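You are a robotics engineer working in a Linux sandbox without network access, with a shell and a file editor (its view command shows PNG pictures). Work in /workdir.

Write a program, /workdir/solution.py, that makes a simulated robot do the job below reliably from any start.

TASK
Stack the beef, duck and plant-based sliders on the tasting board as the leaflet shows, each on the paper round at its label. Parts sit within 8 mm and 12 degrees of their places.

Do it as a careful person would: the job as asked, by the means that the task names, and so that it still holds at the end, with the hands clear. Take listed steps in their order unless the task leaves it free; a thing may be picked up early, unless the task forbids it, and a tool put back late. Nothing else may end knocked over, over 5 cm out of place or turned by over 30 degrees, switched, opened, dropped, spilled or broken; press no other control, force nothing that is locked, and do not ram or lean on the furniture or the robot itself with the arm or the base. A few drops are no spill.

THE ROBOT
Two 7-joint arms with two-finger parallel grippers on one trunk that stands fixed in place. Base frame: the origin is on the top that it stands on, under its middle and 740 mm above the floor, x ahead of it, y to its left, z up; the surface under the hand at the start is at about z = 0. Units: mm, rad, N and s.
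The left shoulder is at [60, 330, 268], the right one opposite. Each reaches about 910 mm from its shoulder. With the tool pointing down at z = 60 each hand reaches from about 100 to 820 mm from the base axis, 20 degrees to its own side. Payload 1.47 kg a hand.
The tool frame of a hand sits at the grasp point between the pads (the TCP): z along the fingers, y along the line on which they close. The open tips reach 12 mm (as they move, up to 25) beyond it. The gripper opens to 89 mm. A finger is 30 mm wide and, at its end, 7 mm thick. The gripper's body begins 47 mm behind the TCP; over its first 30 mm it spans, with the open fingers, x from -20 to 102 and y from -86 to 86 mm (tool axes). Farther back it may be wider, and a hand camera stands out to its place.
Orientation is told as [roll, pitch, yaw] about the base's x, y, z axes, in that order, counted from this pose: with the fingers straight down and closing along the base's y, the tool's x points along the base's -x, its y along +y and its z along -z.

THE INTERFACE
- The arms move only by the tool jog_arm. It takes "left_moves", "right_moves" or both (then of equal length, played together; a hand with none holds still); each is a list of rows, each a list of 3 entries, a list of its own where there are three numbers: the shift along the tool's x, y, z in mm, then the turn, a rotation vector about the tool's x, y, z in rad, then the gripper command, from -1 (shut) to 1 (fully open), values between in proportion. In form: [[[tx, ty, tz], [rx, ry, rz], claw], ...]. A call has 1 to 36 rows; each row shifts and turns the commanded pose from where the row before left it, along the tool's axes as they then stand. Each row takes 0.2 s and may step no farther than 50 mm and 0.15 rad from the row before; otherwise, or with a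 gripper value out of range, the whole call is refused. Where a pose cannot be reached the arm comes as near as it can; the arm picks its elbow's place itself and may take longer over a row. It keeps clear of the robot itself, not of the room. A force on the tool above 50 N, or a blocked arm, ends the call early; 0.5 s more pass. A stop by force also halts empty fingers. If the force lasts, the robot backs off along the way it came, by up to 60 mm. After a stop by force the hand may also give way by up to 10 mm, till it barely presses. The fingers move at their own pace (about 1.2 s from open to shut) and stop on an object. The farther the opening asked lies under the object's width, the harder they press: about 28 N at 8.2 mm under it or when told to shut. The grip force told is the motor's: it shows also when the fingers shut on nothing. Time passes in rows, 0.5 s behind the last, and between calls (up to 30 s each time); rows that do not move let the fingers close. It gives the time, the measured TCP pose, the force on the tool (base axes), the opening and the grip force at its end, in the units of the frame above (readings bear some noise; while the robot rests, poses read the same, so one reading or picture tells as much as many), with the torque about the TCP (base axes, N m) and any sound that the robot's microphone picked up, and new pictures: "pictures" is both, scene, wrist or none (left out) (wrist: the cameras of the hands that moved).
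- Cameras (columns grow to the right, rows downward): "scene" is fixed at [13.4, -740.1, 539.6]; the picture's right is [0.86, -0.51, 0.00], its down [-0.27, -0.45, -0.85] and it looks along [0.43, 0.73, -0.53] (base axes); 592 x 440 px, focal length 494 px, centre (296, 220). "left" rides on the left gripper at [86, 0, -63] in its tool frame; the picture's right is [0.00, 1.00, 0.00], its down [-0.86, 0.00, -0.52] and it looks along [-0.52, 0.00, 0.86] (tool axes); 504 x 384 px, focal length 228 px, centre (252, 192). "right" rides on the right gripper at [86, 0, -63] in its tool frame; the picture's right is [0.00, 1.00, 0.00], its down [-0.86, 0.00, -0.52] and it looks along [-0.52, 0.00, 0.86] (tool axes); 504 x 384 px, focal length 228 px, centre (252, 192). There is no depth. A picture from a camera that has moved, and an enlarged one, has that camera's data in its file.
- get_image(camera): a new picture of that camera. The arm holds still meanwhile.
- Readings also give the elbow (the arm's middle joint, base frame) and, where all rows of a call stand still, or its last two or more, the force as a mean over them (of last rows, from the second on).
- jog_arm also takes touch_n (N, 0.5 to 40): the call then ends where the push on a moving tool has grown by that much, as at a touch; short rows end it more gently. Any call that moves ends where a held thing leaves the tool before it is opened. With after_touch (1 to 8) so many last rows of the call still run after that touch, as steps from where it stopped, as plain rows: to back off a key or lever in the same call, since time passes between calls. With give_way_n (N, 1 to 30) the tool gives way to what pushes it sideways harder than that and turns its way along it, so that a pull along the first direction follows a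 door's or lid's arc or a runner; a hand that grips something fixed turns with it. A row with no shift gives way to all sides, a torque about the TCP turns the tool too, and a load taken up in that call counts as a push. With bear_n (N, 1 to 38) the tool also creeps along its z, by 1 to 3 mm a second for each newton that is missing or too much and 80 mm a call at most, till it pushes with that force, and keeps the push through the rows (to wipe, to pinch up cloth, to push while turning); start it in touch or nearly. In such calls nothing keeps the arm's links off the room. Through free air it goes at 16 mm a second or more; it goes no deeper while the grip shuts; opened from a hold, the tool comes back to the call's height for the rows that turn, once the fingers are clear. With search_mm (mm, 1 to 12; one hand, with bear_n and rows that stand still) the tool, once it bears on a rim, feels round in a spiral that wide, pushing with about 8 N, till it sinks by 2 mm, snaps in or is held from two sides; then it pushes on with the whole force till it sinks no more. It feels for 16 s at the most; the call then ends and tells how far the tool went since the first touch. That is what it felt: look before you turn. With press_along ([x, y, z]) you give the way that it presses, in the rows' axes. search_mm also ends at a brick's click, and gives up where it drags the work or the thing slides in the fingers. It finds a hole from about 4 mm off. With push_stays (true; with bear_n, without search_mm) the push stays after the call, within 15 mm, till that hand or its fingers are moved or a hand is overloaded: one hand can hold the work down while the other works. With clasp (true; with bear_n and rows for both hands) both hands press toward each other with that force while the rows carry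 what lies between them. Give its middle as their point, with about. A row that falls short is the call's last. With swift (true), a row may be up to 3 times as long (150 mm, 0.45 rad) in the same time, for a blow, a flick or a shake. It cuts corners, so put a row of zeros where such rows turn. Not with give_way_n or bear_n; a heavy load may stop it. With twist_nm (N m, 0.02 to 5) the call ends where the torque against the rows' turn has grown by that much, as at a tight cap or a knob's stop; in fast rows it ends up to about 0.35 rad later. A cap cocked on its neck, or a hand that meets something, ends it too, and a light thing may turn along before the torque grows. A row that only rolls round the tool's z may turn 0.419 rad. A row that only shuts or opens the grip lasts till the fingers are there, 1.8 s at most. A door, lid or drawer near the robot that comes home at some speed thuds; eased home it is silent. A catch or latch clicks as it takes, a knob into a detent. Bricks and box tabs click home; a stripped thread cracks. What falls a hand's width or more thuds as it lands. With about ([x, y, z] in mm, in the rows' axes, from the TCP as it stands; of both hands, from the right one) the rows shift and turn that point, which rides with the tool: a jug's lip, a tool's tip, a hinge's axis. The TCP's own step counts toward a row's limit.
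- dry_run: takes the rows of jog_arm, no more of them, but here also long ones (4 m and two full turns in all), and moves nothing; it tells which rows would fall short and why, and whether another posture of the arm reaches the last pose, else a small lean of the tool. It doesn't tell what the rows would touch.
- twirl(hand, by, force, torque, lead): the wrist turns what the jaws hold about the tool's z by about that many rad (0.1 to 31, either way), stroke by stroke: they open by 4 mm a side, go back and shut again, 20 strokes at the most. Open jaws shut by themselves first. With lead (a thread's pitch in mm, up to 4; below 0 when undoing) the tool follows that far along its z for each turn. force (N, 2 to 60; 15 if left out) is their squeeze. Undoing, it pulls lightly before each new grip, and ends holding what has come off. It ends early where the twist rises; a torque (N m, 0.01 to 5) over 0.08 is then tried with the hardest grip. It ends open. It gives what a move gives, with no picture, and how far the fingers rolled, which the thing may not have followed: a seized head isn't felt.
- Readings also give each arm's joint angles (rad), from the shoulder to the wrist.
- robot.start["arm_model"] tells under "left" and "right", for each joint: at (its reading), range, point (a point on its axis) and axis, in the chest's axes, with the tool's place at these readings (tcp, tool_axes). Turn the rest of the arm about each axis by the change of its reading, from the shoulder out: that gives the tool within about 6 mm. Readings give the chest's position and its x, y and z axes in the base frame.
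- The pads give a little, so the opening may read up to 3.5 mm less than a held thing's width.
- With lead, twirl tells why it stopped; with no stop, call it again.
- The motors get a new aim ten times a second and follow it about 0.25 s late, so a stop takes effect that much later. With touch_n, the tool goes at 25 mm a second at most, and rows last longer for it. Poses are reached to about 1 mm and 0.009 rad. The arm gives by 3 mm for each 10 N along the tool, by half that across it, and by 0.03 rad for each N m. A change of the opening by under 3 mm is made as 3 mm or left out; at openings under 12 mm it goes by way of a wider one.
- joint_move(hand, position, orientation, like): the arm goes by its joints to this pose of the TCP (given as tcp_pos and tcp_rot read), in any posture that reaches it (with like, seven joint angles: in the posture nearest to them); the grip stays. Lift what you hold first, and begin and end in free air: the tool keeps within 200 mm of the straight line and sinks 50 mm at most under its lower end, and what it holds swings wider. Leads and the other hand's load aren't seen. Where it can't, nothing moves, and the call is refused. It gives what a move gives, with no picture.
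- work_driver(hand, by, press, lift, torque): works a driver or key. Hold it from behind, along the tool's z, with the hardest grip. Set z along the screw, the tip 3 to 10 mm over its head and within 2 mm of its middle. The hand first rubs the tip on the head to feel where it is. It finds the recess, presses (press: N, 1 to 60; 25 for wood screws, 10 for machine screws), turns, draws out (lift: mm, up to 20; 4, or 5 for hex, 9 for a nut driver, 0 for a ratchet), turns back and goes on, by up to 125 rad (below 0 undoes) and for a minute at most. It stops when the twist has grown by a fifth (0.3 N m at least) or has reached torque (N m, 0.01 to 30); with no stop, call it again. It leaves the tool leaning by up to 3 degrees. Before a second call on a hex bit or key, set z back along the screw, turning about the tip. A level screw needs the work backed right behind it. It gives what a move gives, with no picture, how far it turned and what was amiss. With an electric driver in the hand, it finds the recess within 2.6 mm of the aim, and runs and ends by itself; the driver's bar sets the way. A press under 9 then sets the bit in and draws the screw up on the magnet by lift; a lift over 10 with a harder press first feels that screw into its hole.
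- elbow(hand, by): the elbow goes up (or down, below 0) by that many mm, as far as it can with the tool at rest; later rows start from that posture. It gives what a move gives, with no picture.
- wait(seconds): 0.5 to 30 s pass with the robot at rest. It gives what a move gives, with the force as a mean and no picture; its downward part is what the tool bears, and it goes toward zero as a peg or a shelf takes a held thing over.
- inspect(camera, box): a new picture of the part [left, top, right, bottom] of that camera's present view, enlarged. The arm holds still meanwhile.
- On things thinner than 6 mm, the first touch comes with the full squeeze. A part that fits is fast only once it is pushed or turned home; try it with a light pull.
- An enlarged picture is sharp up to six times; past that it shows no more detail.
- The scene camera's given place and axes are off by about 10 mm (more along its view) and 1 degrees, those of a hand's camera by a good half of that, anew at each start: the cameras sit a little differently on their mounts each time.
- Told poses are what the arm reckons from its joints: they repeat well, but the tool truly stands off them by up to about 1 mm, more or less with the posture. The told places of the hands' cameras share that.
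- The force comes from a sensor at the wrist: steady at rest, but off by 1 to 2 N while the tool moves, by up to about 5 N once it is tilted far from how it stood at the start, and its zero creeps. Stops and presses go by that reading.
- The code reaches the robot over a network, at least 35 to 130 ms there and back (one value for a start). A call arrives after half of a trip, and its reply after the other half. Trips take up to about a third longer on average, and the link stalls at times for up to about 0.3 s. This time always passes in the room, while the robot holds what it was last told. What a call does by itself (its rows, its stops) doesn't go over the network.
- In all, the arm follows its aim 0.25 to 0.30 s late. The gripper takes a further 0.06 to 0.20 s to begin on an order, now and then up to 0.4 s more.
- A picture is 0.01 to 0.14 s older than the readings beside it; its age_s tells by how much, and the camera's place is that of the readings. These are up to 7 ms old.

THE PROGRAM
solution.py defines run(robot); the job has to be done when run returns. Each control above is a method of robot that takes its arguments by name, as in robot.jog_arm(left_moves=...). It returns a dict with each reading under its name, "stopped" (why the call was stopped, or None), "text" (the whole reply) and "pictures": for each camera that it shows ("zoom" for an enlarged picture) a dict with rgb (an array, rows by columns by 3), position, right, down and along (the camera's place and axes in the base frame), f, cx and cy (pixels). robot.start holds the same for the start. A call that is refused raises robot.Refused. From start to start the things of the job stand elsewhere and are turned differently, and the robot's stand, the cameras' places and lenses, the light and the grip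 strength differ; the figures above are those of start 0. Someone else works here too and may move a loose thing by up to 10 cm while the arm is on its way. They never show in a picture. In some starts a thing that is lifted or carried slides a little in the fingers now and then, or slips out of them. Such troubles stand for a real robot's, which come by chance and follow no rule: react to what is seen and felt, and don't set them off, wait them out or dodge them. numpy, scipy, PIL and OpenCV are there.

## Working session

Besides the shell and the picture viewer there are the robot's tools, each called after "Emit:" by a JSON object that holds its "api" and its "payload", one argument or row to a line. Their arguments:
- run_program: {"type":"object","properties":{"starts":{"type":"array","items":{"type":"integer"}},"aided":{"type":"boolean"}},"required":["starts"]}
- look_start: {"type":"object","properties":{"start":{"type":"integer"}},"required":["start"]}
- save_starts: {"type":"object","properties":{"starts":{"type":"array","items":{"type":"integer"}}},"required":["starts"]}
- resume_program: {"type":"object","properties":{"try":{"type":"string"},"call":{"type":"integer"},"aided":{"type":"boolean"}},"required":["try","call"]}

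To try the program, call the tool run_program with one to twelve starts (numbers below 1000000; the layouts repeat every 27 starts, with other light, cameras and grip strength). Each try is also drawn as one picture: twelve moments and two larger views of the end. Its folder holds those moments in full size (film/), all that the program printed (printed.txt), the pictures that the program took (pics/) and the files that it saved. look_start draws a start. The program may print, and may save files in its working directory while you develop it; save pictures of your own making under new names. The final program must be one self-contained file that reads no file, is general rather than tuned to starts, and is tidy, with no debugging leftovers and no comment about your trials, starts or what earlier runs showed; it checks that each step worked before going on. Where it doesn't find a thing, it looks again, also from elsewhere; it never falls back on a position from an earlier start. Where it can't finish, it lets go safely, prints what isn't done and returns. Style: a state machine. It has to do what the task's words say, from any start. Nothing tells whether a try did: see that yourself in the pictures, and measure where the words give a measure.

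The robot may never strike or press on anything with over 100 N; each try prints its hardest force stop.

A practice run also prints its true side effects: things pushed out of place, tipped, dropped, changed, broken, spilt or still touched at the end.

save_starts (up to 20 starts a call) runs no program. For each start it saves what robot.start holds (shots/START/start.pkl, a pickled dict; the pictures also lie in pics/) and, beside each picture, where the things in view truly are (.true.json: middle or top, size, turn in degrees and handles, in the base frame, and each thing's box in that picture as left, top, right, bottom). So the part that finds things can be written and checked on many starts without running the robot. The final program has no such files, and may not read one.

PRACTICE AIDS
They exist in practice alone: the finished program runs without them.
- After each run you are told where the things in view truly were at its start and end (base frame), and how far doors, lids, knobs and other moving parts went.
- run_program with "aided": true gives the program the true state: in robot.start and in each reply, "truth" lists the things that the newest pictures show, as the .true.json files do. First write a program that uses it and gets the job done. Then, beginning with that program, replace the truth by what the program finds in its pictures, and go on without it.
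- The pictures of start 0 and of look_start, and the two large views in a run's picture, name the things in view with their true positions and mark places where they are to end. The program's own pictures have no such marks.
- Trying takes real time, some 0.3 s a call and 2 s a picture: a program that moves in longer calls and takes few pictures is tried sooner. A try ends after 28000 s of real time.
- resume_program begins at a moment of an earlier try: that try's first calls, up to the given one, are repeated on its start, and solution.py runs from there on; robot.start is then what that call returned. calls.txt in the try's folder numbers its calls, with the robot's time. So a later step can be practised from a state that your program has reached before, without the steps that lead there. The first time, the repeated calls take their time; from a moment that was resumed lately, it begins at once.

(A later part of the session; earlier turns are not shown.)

View /workdir/view/s0.png

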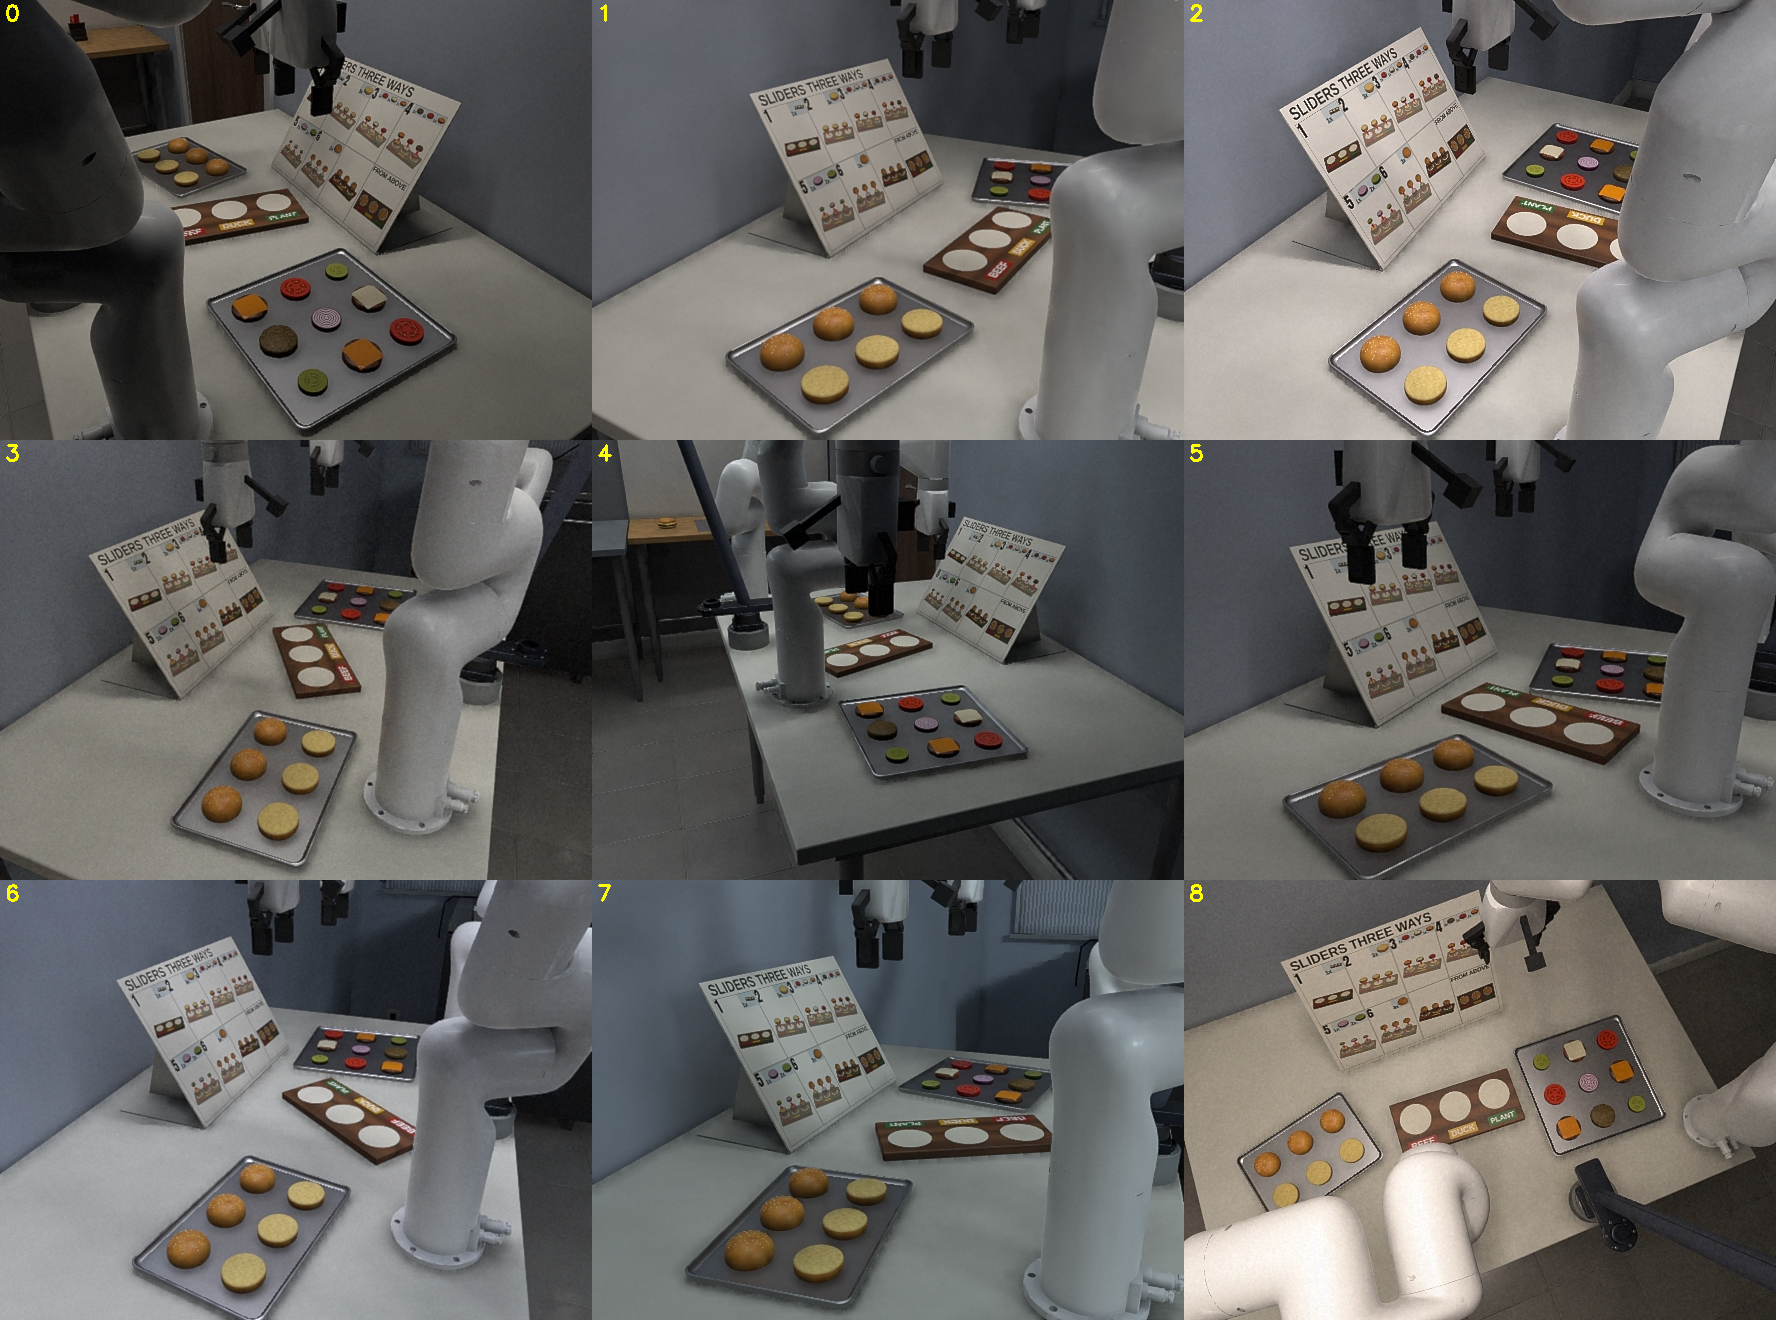

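View /workdir/view/s1.png

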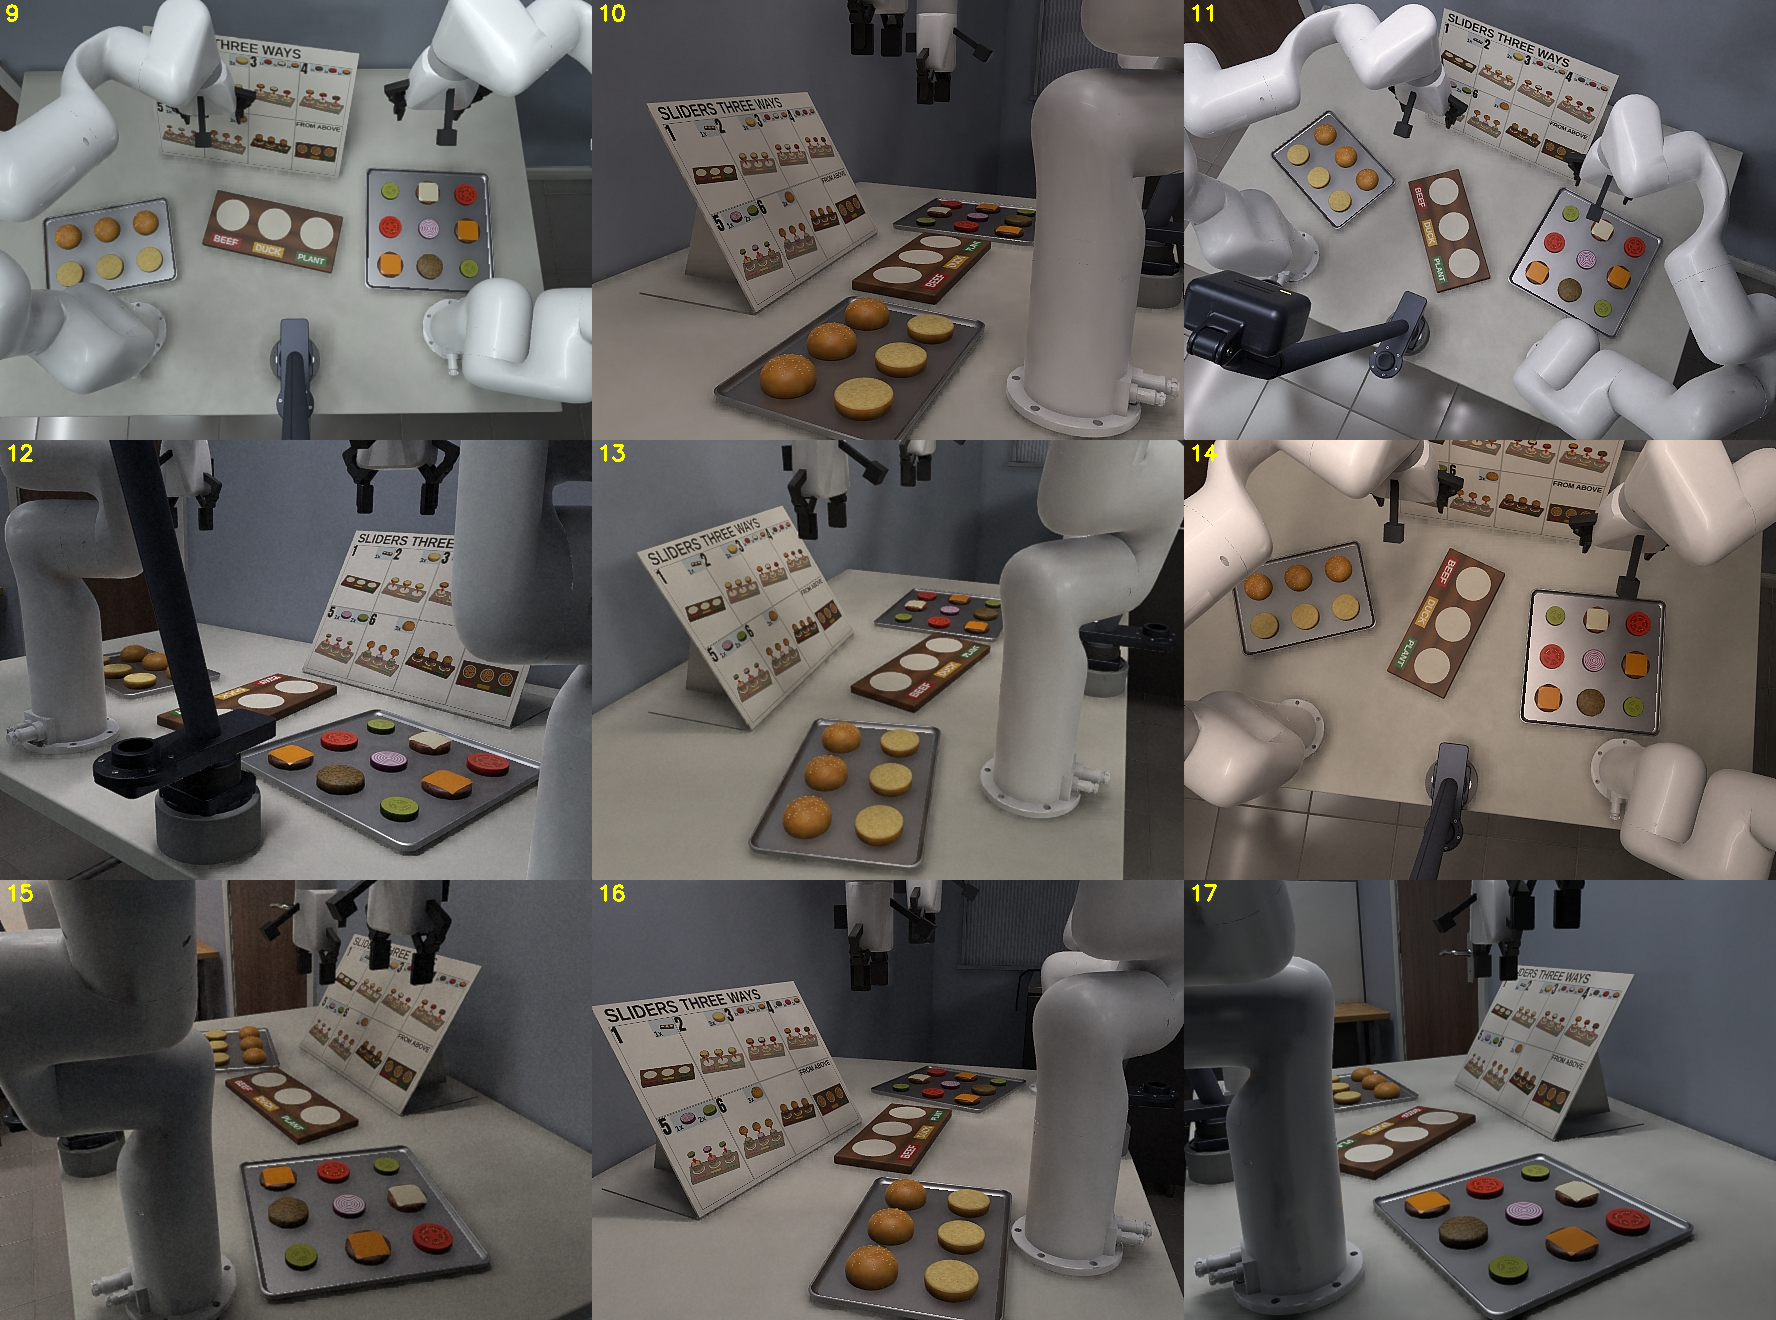

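View /workdir/view/s2.png

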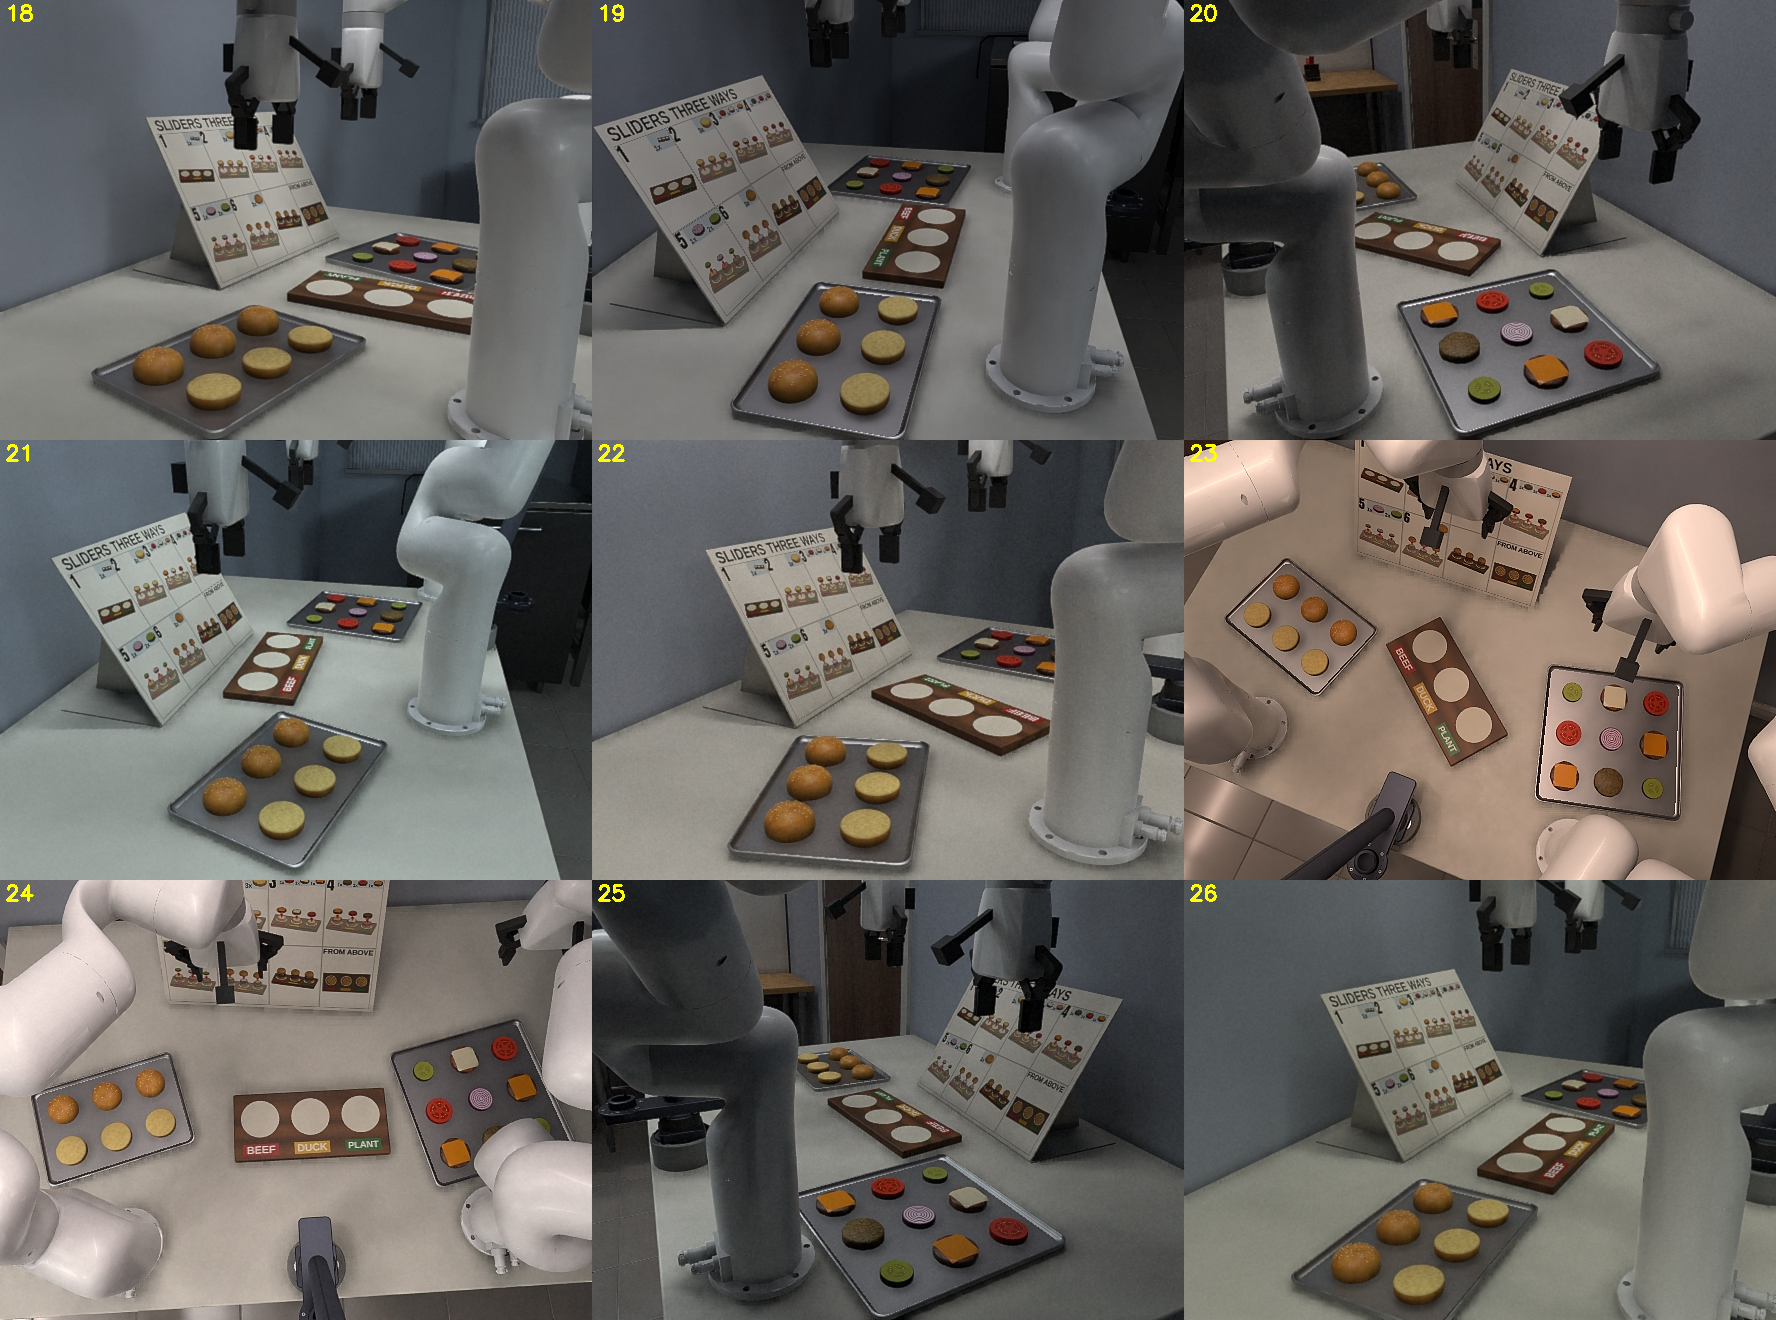

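View /workdir/view/l0.png

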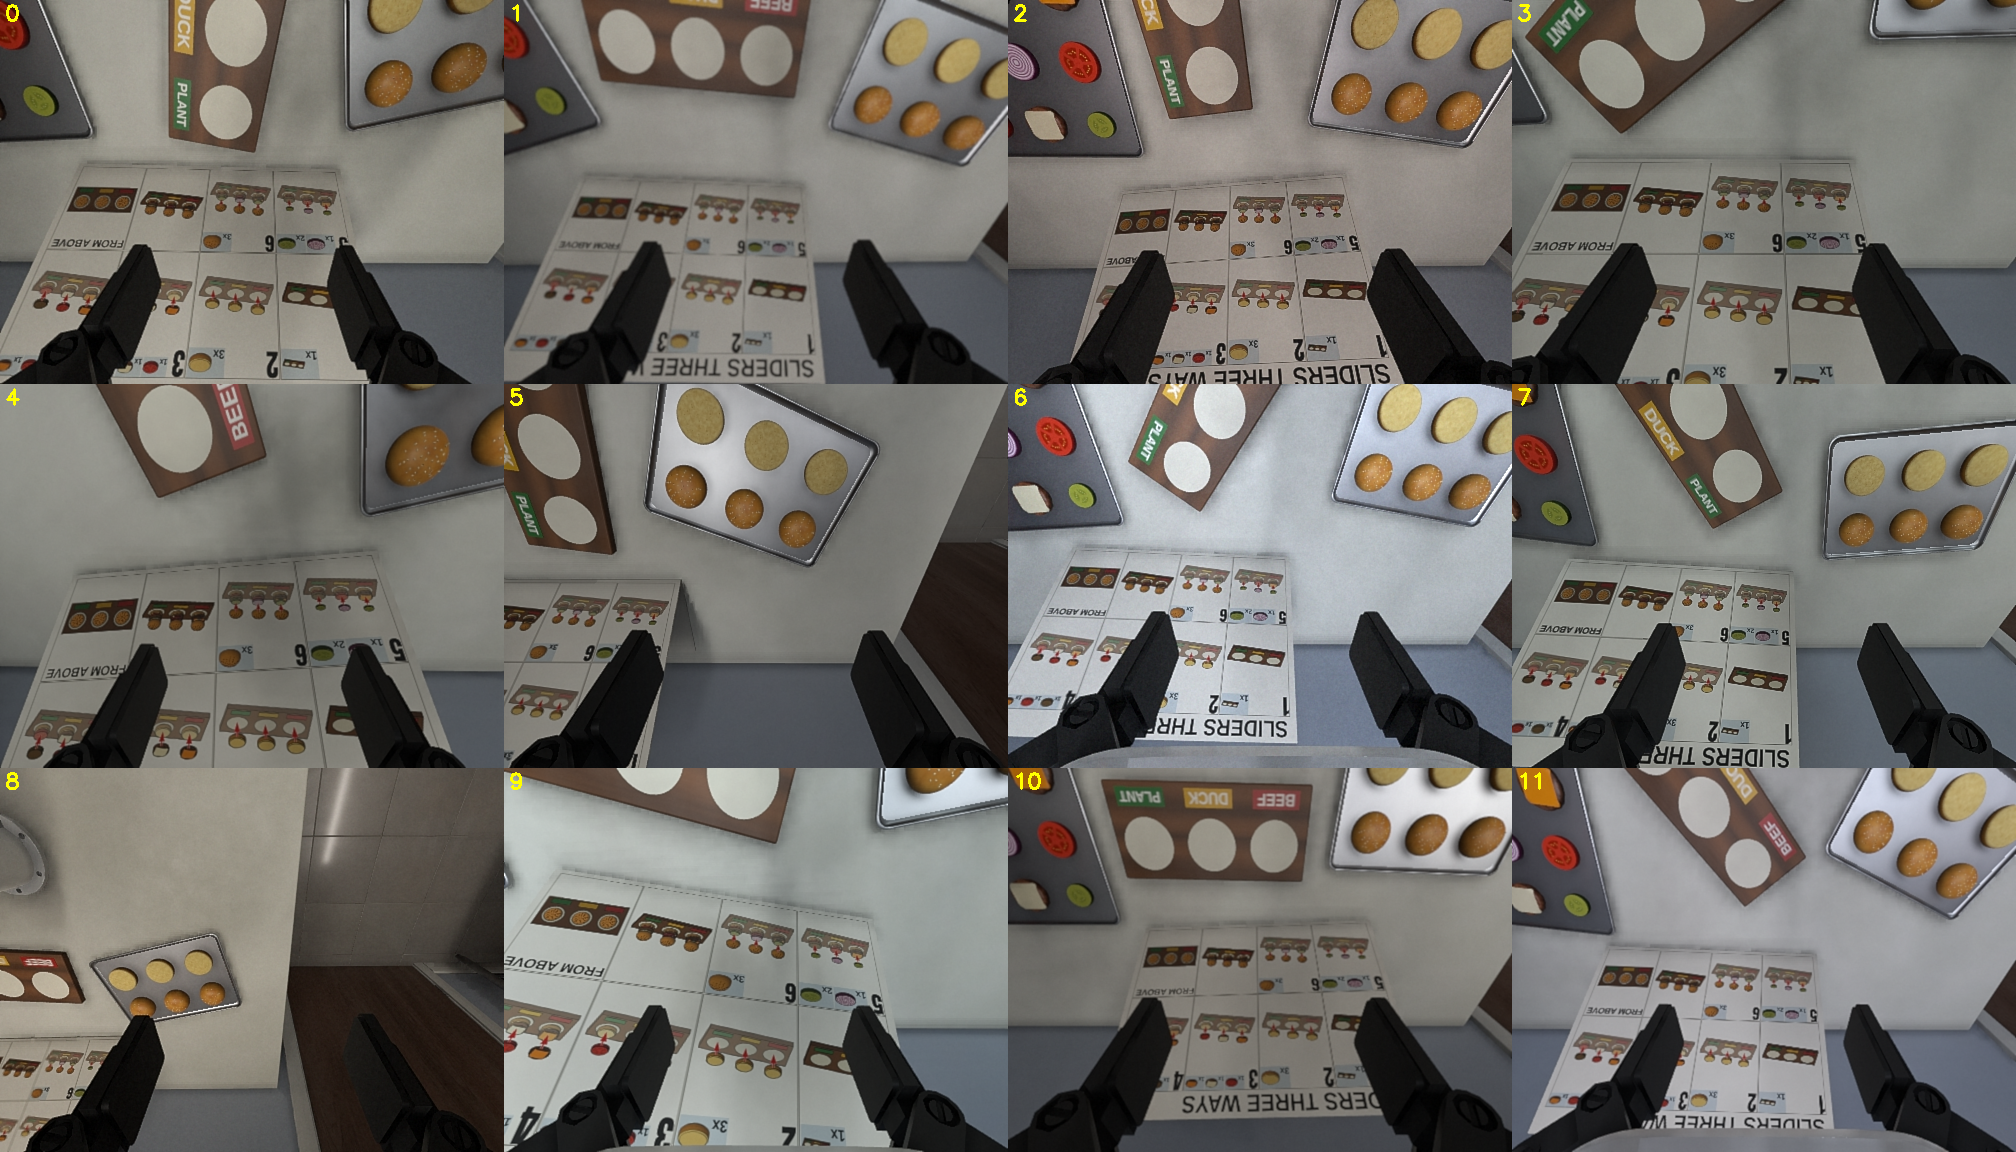

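```bash
cd /workdir; cat > solution.py <<'E'
import numpy as np, cv2
def run(robot):
    r=robot.jog_arm(left_moves=[[[20,0,0],[0,0.1,0],1]]*4,pictures='both')
    print(r['text'])
    print(r.keys())
    for b in ([0,0,252,192],[252,0,504,192],[126,60,378,252]):
        r=robot.inspect(camera='left',box=b)
        print(r['text'],{k:{a:(b.shape if a=='rgb' else b) for a,b in v.items()} for k,v in r['pictures'].items()})
    for b in ([260,50,470,260],[270,100,370,200],[360,90,460,190]):
        r=robot.inspect(camera='scene',box=b)
E
```

```text
(no output)
```

Emit:
{"api": "run_program", "payload": {
  "starts": [0],
  "aided": true
}}

```text
start 0: the program ran to its end; ended at 2 s after 7 calls; force stops 0; side effects: none; picture: runs/004_start0/film.png
truly, at the start (base frame, mm): tasting board middle [334.0, 68.0, 8.0], turned -11.0 degrees; slider bun heel middle [274.0, 427.0, 12.0], turned -77.0 degrees; cheddar beef patty middle [245.0, -197.0, 10.0], turned -87.0 degrees; cheddar beef patty middle [338.0, -363.0, 10.0], turned -87.0 degrees; pickle slice middle [253.0, -367.0, 9.0], turned -87.0 degrees; sesame slider crown middle [357.0, 446.0, 18.0], turned -77.0 degrees; slider bun heel middle [292.0, 344.0, 12.0], turned -77.0 degrees; white cheese duck patty middle [419.0, -275.0, 11.0], turned -87.0 degrees; tomato slice middle [330.0, -194.0, 9.0], turned -87.0 degrees; red onion slice middle [334.0, -278.0, 9.0], turned -87.0 degrees; sesame slider crown middle [375.0, 363.0, 18.0], turned -77.0 degrees; slider bun heel middle [310.0, 261.0, 12.0], turned -77.0 degrees; tomato slice middle [423.0, -359.0, 9.0], turned -87.0 degrees; plain plant-based patty middle [249.0, -282.0, 11.0], turned -87.0 degrees; pickle slice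 middle [415.0, -190.0, 9.0], turned -87.0 degrees; sesame slider crown middle [393.0, 280.0, 18.0], turned -77.0 degrees
truly, at the end (base frame, mm): tasting board middle [334.0, 68.0, 8.0], turned -11.0 degrees; slider bun heel middle [274.0, 427.0, 12.0], turned -77.0 degrees; cheddar beef patty middle [245.0, -197.0, 10.0], turned -87.0 degrees; cheddar beef patty middle [338.0, -363.0, 10.0], turned -87.0 degrees; pickle slice middle [253.0, -367.0, 9.0], turned -87.0 degrees; sesame slider crown middle [357.0, 446.0, 18.0], turned -77.0 degrees; slider bun heel middle [292.0, 344.0, 12.0], turned -77.0 degrees; white cheese duck patty middle [419.0, -275.0, 11.0], turned -87.0 degrees; tomato slice middle [330.0, -194.0, 9.0], turned -87.0 degrees; red onion slice middle [334.0, -278.0, 9.0], turned -87.0 degrees; sesame slider crown middle [375.0, 363.0, 18.0], turned -77.0 degrees; slider bun heel middle [310.0, 261.0, 12.0], turned -77.0 degrees; tomato slice middle [423.0, -359.0, 9.0], turned -87.0 degrees; plain plant-based patty middle [249.0, -282.0, 11.0], turned -87.0 degrees; pickle slice middle [415.0, -190.0, 9.0], turned -87.0 degrees; sesame slider crown middle [393.0, 280.0, 18.0], turned -77.0 degrees
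clock: 1.4
left_tcp_pos: [374.0, 97.1, 285.6]
left_tcp_rot: [-0.004, 0.4, -0.003]
left_contact_force: [0.0, -1.3, 0.6]
left_torque: [0.18, -0.02, -0.08]
left_grip_width: 88.8
left_finger_force: 0.1
left_joint angles: [0.473, -0.01, 0.04, 1.868, 0.194, 1.634, -2.653]
left_elbow: [102.8, 306.0, 562.2]
right_tcp_pos: [358.1, -157.5, 318.6]
right_tcp_rot: [0.0, 0.0, 0.0]
right_contact_force: [-0.2, 0.1, 0.0]
right_torque: [-0.01, -0.03, 0.0]
right_grip_width: 88.8
right_finger_force: 0.1
right_joint angles: [1.068, -0.513, -0.422, 2.213, -0.206, 1.405, -2.412]
right_elbow: [30.0, -429.9, 547.0]
left joints allow a turn about the tool's z of: [0.349, -5.585]
chest position: [-0.1, 0.0, 268.0]
chest axes: [[1.0, 0.0, 0.0], [0.0, 1.0, 0.0], [0.0, 0.0, 1.0]]
dict_keys(['stopped', 'text', 'clock', 'left_tcp_pos', 'left_tcp_rot', 'left_contact_force', 'left_torque', 'left_grip_width', 'left_finger_force', 'left_joint angles', 'left_elbow', 'right_tcp_pos', 'right_tcp_rot', 'right_contact_force', 'right_torque', 'right_grip_width', 'right_finger_force', 'right_joint angles', 'right_elbow', "left joints allow a turn about the tool's z of", 'chest position', 'chest axes', 'truth', 'pictures'])
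2.00 times; it has an f, cx and cy of its own {'zoom': {'position': array([319.4,  97.4, 377.9]), 'right': array([ 0.002 ,  1.    , -0.0027]), 'down': array([ 0.9898, -0.0015,  0.1427]), 'along': array([ 0.1427, -0.003 , -0.9897]), 'f': 456.5, 'cx': 504.0, 'cy': 384.0, 'age_s': 0.127, 'rgb': (384, 504, 3)}}
2.00 times; it has an f, cx and cy of its own {'zoom': {'position': array([319.7,  97.3, 377.8]), 'right': array([ 0.0016,  1.    , -0.0024]), 'down': array([ 0.9899, -0.0013,  0.1417]), 'along': array([ 0.1417, -0.0026, -0.9899]), 'f': 456.5, 'cx': 0.0, 'cy': 384.0, 'age_s': 0.106, 'rgb': (384, 504, 3)}}
2.00 times; it has an f, cx and cy of its own {'zoom': {'position': array([319.6,  97.3, 377.8]), 'right': array([ 0.0017,  1.    , -0.0025]), 'down': array([ 0.9899, -0.0014,  0.1414]), 'along': array([ 0.1414, -0.0026, -0.9899]), 'f': 456.5, 'cx': 252.0, 'cy': 264.0, 'age_s': 0.096, 'rgb': (384, 504, 3)}}
```

```bash
cd /workdir; ls runs/004_start0 runs/004_start0/pics; cat runs/004_start0/calls.txt; python3 - <<'E'
import cv2,glob,numpy as np
fs=sorted(glob.glob('runs/004_start0/pics/*zoom*.png'))
ims=[cv2.resize(cv2.imread(f),(600,450)) for f in fs]
print([cv2.imread(f).shape for f in fs])
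cv2.imwrite('view/a.png',np.vstack([np.hstack(ims[:3]),np.hstack(ims[3:6])]))
E
```

```text
runs/004_start0:
calls.txt
film
film.png
pics
printed.txt
solution.py

runs/004_start0/pics:
000_left.json
000_left.png
000_right.json
000_right.png
000_scene.json
000_scene.png
001_left.json
001_left.png
001_scene.json
001_scene.png
002_zoom.json
002_zoom.png
003_zoom.json
003_zoom.png
004_zoom.json
004_zoom.png
005_zoom.json
005_zoom.png
006_zoom.json
006_zoom.png
007_zoom.json
007_zoom.png
1 1.4 s jog_arm
2 1.5 s inspect
3 1.6 s inspect
4 1.6 s inspect
5 1.7 s inspect
6 1.8 s inspect
7 1.9 s inspect
[(384, 504, 3), (384, 504, 3), (384, 504, 3), (440, 592, 3), (440, 592, 3), (440, 592, 3)]
```

View /workdir/view/a.png

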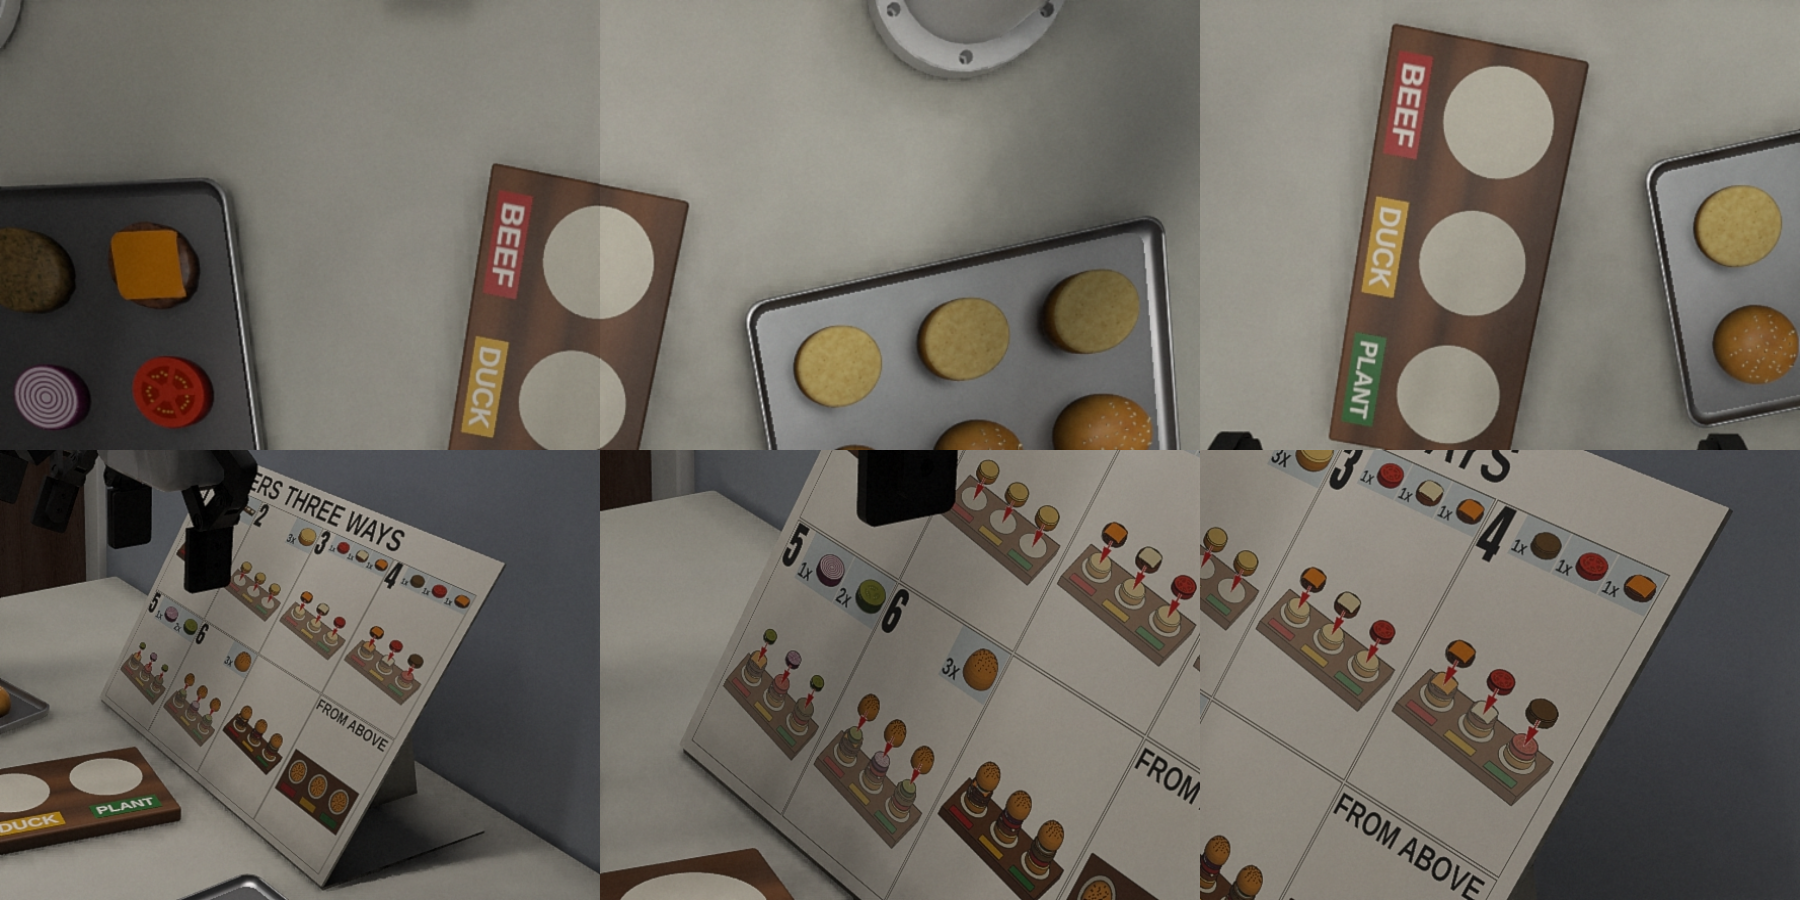

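```bash
cd /workdir; python3 - <<'E'
import json,glob
for f in sorted(glob.glob('shots/*/pics/*.true.json')):
    for x in json.load(open(f))['things']:
        if x['name'] in('leaflet','shallow filling pan') or 'tray' in x['name'] or 'pan' in x['name']: print(f,x)
E
cat > solution.py <<'E'
import numpy as np, cv2
from scipy.spatial.transform import Rotation as Ro
D=np.diag([-1.,1,-1])
def Rof(rpy): return Ro.from_euler('xyz',rpy).as_matrix()@D
def rows(p0,R0,p1,R1,g=1):
    rv=Ro.from_matrix(R0.T@R1).as_rotvec()
    n=int(max(np.linalg.norm(p1-p0)/45,np.linalg.norm(rv)/0.14))+1
    out=[];R=R0
    for i in range(n):
        out.append([(R.T@(p1-p0)/n).tolist(),(rv/n).tolist(),g]); R=R@Ro.from_rotvec(rv/n).as_matrix()
    return out
def run(robot):
    s=robot.start
    p0=np.array(s['left_tcp_pos']);R0=Rof(s['left_tcp_rot'])
    r=robot.jog_arm(left_moves=rows(p0,R0,np.array([400,60,200.]),Rof([0,-0.0,0]))+[[[0,0,0],[0,0,0],1]]*3,pictures='both')
    print(r['text'])
    for y in (130,230):
      for x in (40,140,240,340):
        r=robot.inspect(camera='left',box=[x,y,x+126,y+96])
    p0=np.array(s['left_tcp_pos']);R0=Rof(s['left_tcp_rot'])
    r=robot.jog_arm(left_moves=rows(np.array([400,60,200.]),Rof([0,-0.0,0]),np.array([400,60,230.]),Rof([0,-0.8,0]))+[[[0,0,0],[0,0,0],1]]*3,pictures='both')
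    for y in (40,130):
      for x in (40,140,240,340):
        r=robot.inspect(camera='left',box=[x,y,x+126,y+96])
E
```

```text
shots/18/pics/000_left.true.json {'name': 'leaflet', 'centre': [608.0, -69.0, 133.0], 'size': [420.0, 193.0, 265.0], 'yaw': -94.0, 'tilt': 0, 'foot_top_z': [0.0, 265.0], 'box': [0, 192, 212, 384]}
shots/18/pics/000_right.true.json {'name': 'leaflet', 'centre': [608.0, -69.0, 133.0], 'size': [420.0, 193.0, 265.0], 'yaw': -94.0, 'tilt': 0, 'foot_top_z': [0.0, 265.0], 'box': [154, 167, 504, 384]}
shots/18/pics/000_scene.true.json {'name': 'leaflet', 'centre': [608.0, -69.0, 133.0], 'size': [420.0, 193.0, 265.0], 'yaw': -94.0, 'tilt': 0, 'foot_top_z': [0.0, 265.0], 'box': [133, 112, 340, 291]}
shots/20/pics/000_left.true.json {'name': 'shallow filling pan', 'centre': [318.0, -322.0, 6.0], 'size': [280.0, 280.0, 11.0], 'yaw': -92.0, 'tilt': 0, 'foot_top_z': [0.0, 11.0], 'box': [0, 0, 119, 159]}
shots/20/pics/000_right.true.json {'name': 'shallow filling pan', 'centre': [318.0, -322.0, 6.0], 'size': [280.0, 280.0, 11.0], 'yaw': -92.0, 'tilt': 0, 'foot_top_z': [0.0, 11.0], 'box': [162, 0, 426, 140]}
shots/20/pics/000_scene.true.json {'name': 'shallow filling pan', 'centre': [318.0, -322.0, 6.0], 'size': [280.0, 280.0, 11.0], 'yaw': -92.0, 'tilt': 0, 'foot_top_z': [0.0, 11.0], 'box': [212, 269, 476, 437]}
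shots/39/pics/000_left.true.json {'name': 'leaflet', 'centre': [597.0, 70.0, 133.0], 'size': [420.0, 193.0, 265.0], 'yaw': -97.0, 'tilt': 0, 'foot_top_z': [0.0, 265.0], 'box': [0, 173, 139, 377]}
shots/39/pics/000_right.true.json {'name': 'leaflet', 'centre': [597.0, 70.0, 133.0], 'size': [420.0, 193.0, 265.0], 'yaw': -97.0, 'tilt': 0, 'foot_top_z': [0.0, 265.0], 'box': [110, 173, 403, 384]}
shots/39/pics/000_scene.true.json {'name': 'leaflet', 'centre': [597.0, 70.0, 133.0], 'size': [420.0, 193.0, 265.0], 'yaw': -97.0, 'tilt': 0, 'foot_top_z': [0.0, 265.0], 'box': [132, 96, 335, 269]}
```

Emit:
{"api": "run_program", "payload": {
  "starts": [0],
  "aided": true
}}

```text
start 0: the program ran to its end; ended at 6 s after 18 calls; force stops 0; side effects: none; picture: runs/005_start0/film.png
truly, at the start (base frame, mm): tasting board middle [334.0, 68.0, 8.0], turned -11.0 degrees; slider bun heel middle [274.0, 427.0, 12.0], turned -77.0 degrees; cheddar beef patty middle [245.0, -197.0, 10.0], turned -87.0 degrees; cheddar beef patty middle [338.0, -363.0, 10.0], turned -87.0 degrees; pickle slice middle [253.0, -367.0, 9.0], turned -87.0 degrees; sesame slider crown middle [357.0, 446.0, 18.0], turned -77.0 degrees; slider bun heel middle [292.0, 344.0, 12.0], turned -77.0 degrees; white cheese duck patty middle [419.0, -275.0, 11.0], turned -87.0 degrees; tomato slice middle [330.0, -194.0, 9.0], turned -87.0 degrees; red onion slice middle [334.0, -278.0, 9.0], turned -87.0 degrees; sesame slider crown middle [375.0, 363.0, 18.0], turned -77.0 degrees; slider bun heel middle [310.0, 261.0, 12.0], turned -77.0 degrees; tomato slice middle [423.0, -359.0, 9.0], turned -87.0 degrees; plain plant-based patty middle [249.0, -282.0, 11.0], turned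 -87.0 degrees; pickle slice middle [415.0, -190.0, 9.0], turned -87.0 degrees; sesame slider crown middle [393.0, 280.0, 18.0], turned -77.0 degrees
truly, at the end (base frame, mm): tasting board middle [334.0, 68.0, 8.0], turned -11.0 degrees; slider bun heel middle [274.0, 427.0, 12.0], turned -77.0 degrees; cheddar beef patty middle [245.0, -197.0, 10.0], turned -87.0 degrees; cheddar beef patty middle [338.0, -363.0, 10.0], turned -87.0 degrees; pickle slice middle [253.0, -367.0, 9.0], turned -87.0 degrees; sesame slider crown middle [357.0, 446.0, 18.0], turned -77.0 degrees; slider bun heel middle [292.0, 344.0, 12.0], turned -77.0 degrees; white cheese duck patty middle [419.0, -275.0, 11.0], turned -87.0 degrees; tomato slice middle [330.0, -194.0, 9.0], turned -87.0 degrees; red onion slice middle [334.0, -278.0, 9.0], turned -87.0 degrees; sesame slider crown middle [375.0, 363.0, 18.0], turned -77.0 degrees; slider bun heel middle [310.0, 261.0, 12.0], turned -77.0 degrees; tomato slice middle [423.0, -359.0, 9.0], turned -87.0 degrees; plain plant-based patty middle [249.0, -282.0, 11.0], turned -87.0 degrees; pickle slice middle [415.0, -190.0, 9.0], turned -87.0 degrees; sesame slider crown middle [393.0, 280.0, 18.0], turned -77.0 degrees
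clock: 1.8
left_tcp_pos: [399.5, 60.4, 199.8]
left_tcp_rot: [0.0, 0.0, -0.003]
left_contact_force: [0.0, 0.1, 0.2]
left_mean force: [0.07, -0.21, 0.0]
left_torque: [-0.01, 0.0, 0.0]
left_grip_width: 88.8
left_finger_force: 0.1
left_joint angles: [0.541, -0.087, 0.127, 2.224, 0.014, 1.005, -2.485]
left_elbow: [78.8, 311.0, 564.2]
right_tcp_pos: [358.0, -157.6, 318.6]
right_tcp_rot: [0.0, 0.0, 0.0]
right_contact_force: [-0.2, 0.1, 0.1]
right_mean force: [-0.12, 0.03, 0.03]
right_torque: [-0.01, -0.03, 0.0]
right_grip_width: 88.8
right_finger_force: 0.1
right_joint angles: [1.068, -0.513, -0.422, 2.215, -0.206, 1.405, -2.412]
right_elbow: [30.0, -429.9, 547.0]
left joints allow a turn about the tool's z of: [0.524, -5.585]
chest position: [-0.1, 0.0, 268.0]
chest axes: [[1.0, 0.0, 0.0], [0.0, 1.0, 0.0], [0.0, 0.0, 1.0]]
```

```bash
cd /workdir; python3 - <<'E'
import cv2,glob,numpy as np,json
fs=sorted(glob.glob('runs/005_start0/pics/*zoom*.png'))
# rectify on the leaflet plane: fit by hand
def cam(f):
    c=json.load(open(f[:-4]+'.json')); c={k:np.array(v) for k,v in c.items()}; c['im']=cv2.imread(f); return c
ims=[cv2.imread(f)[::-1,::-1] for f in fs]
cv2.imwrite('view/a.png',np.vstack([np.hstack(ims[12:16][::-1]),np.hstack(ims[8:12][::-1])]))
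E
```

```text
(no output)
```

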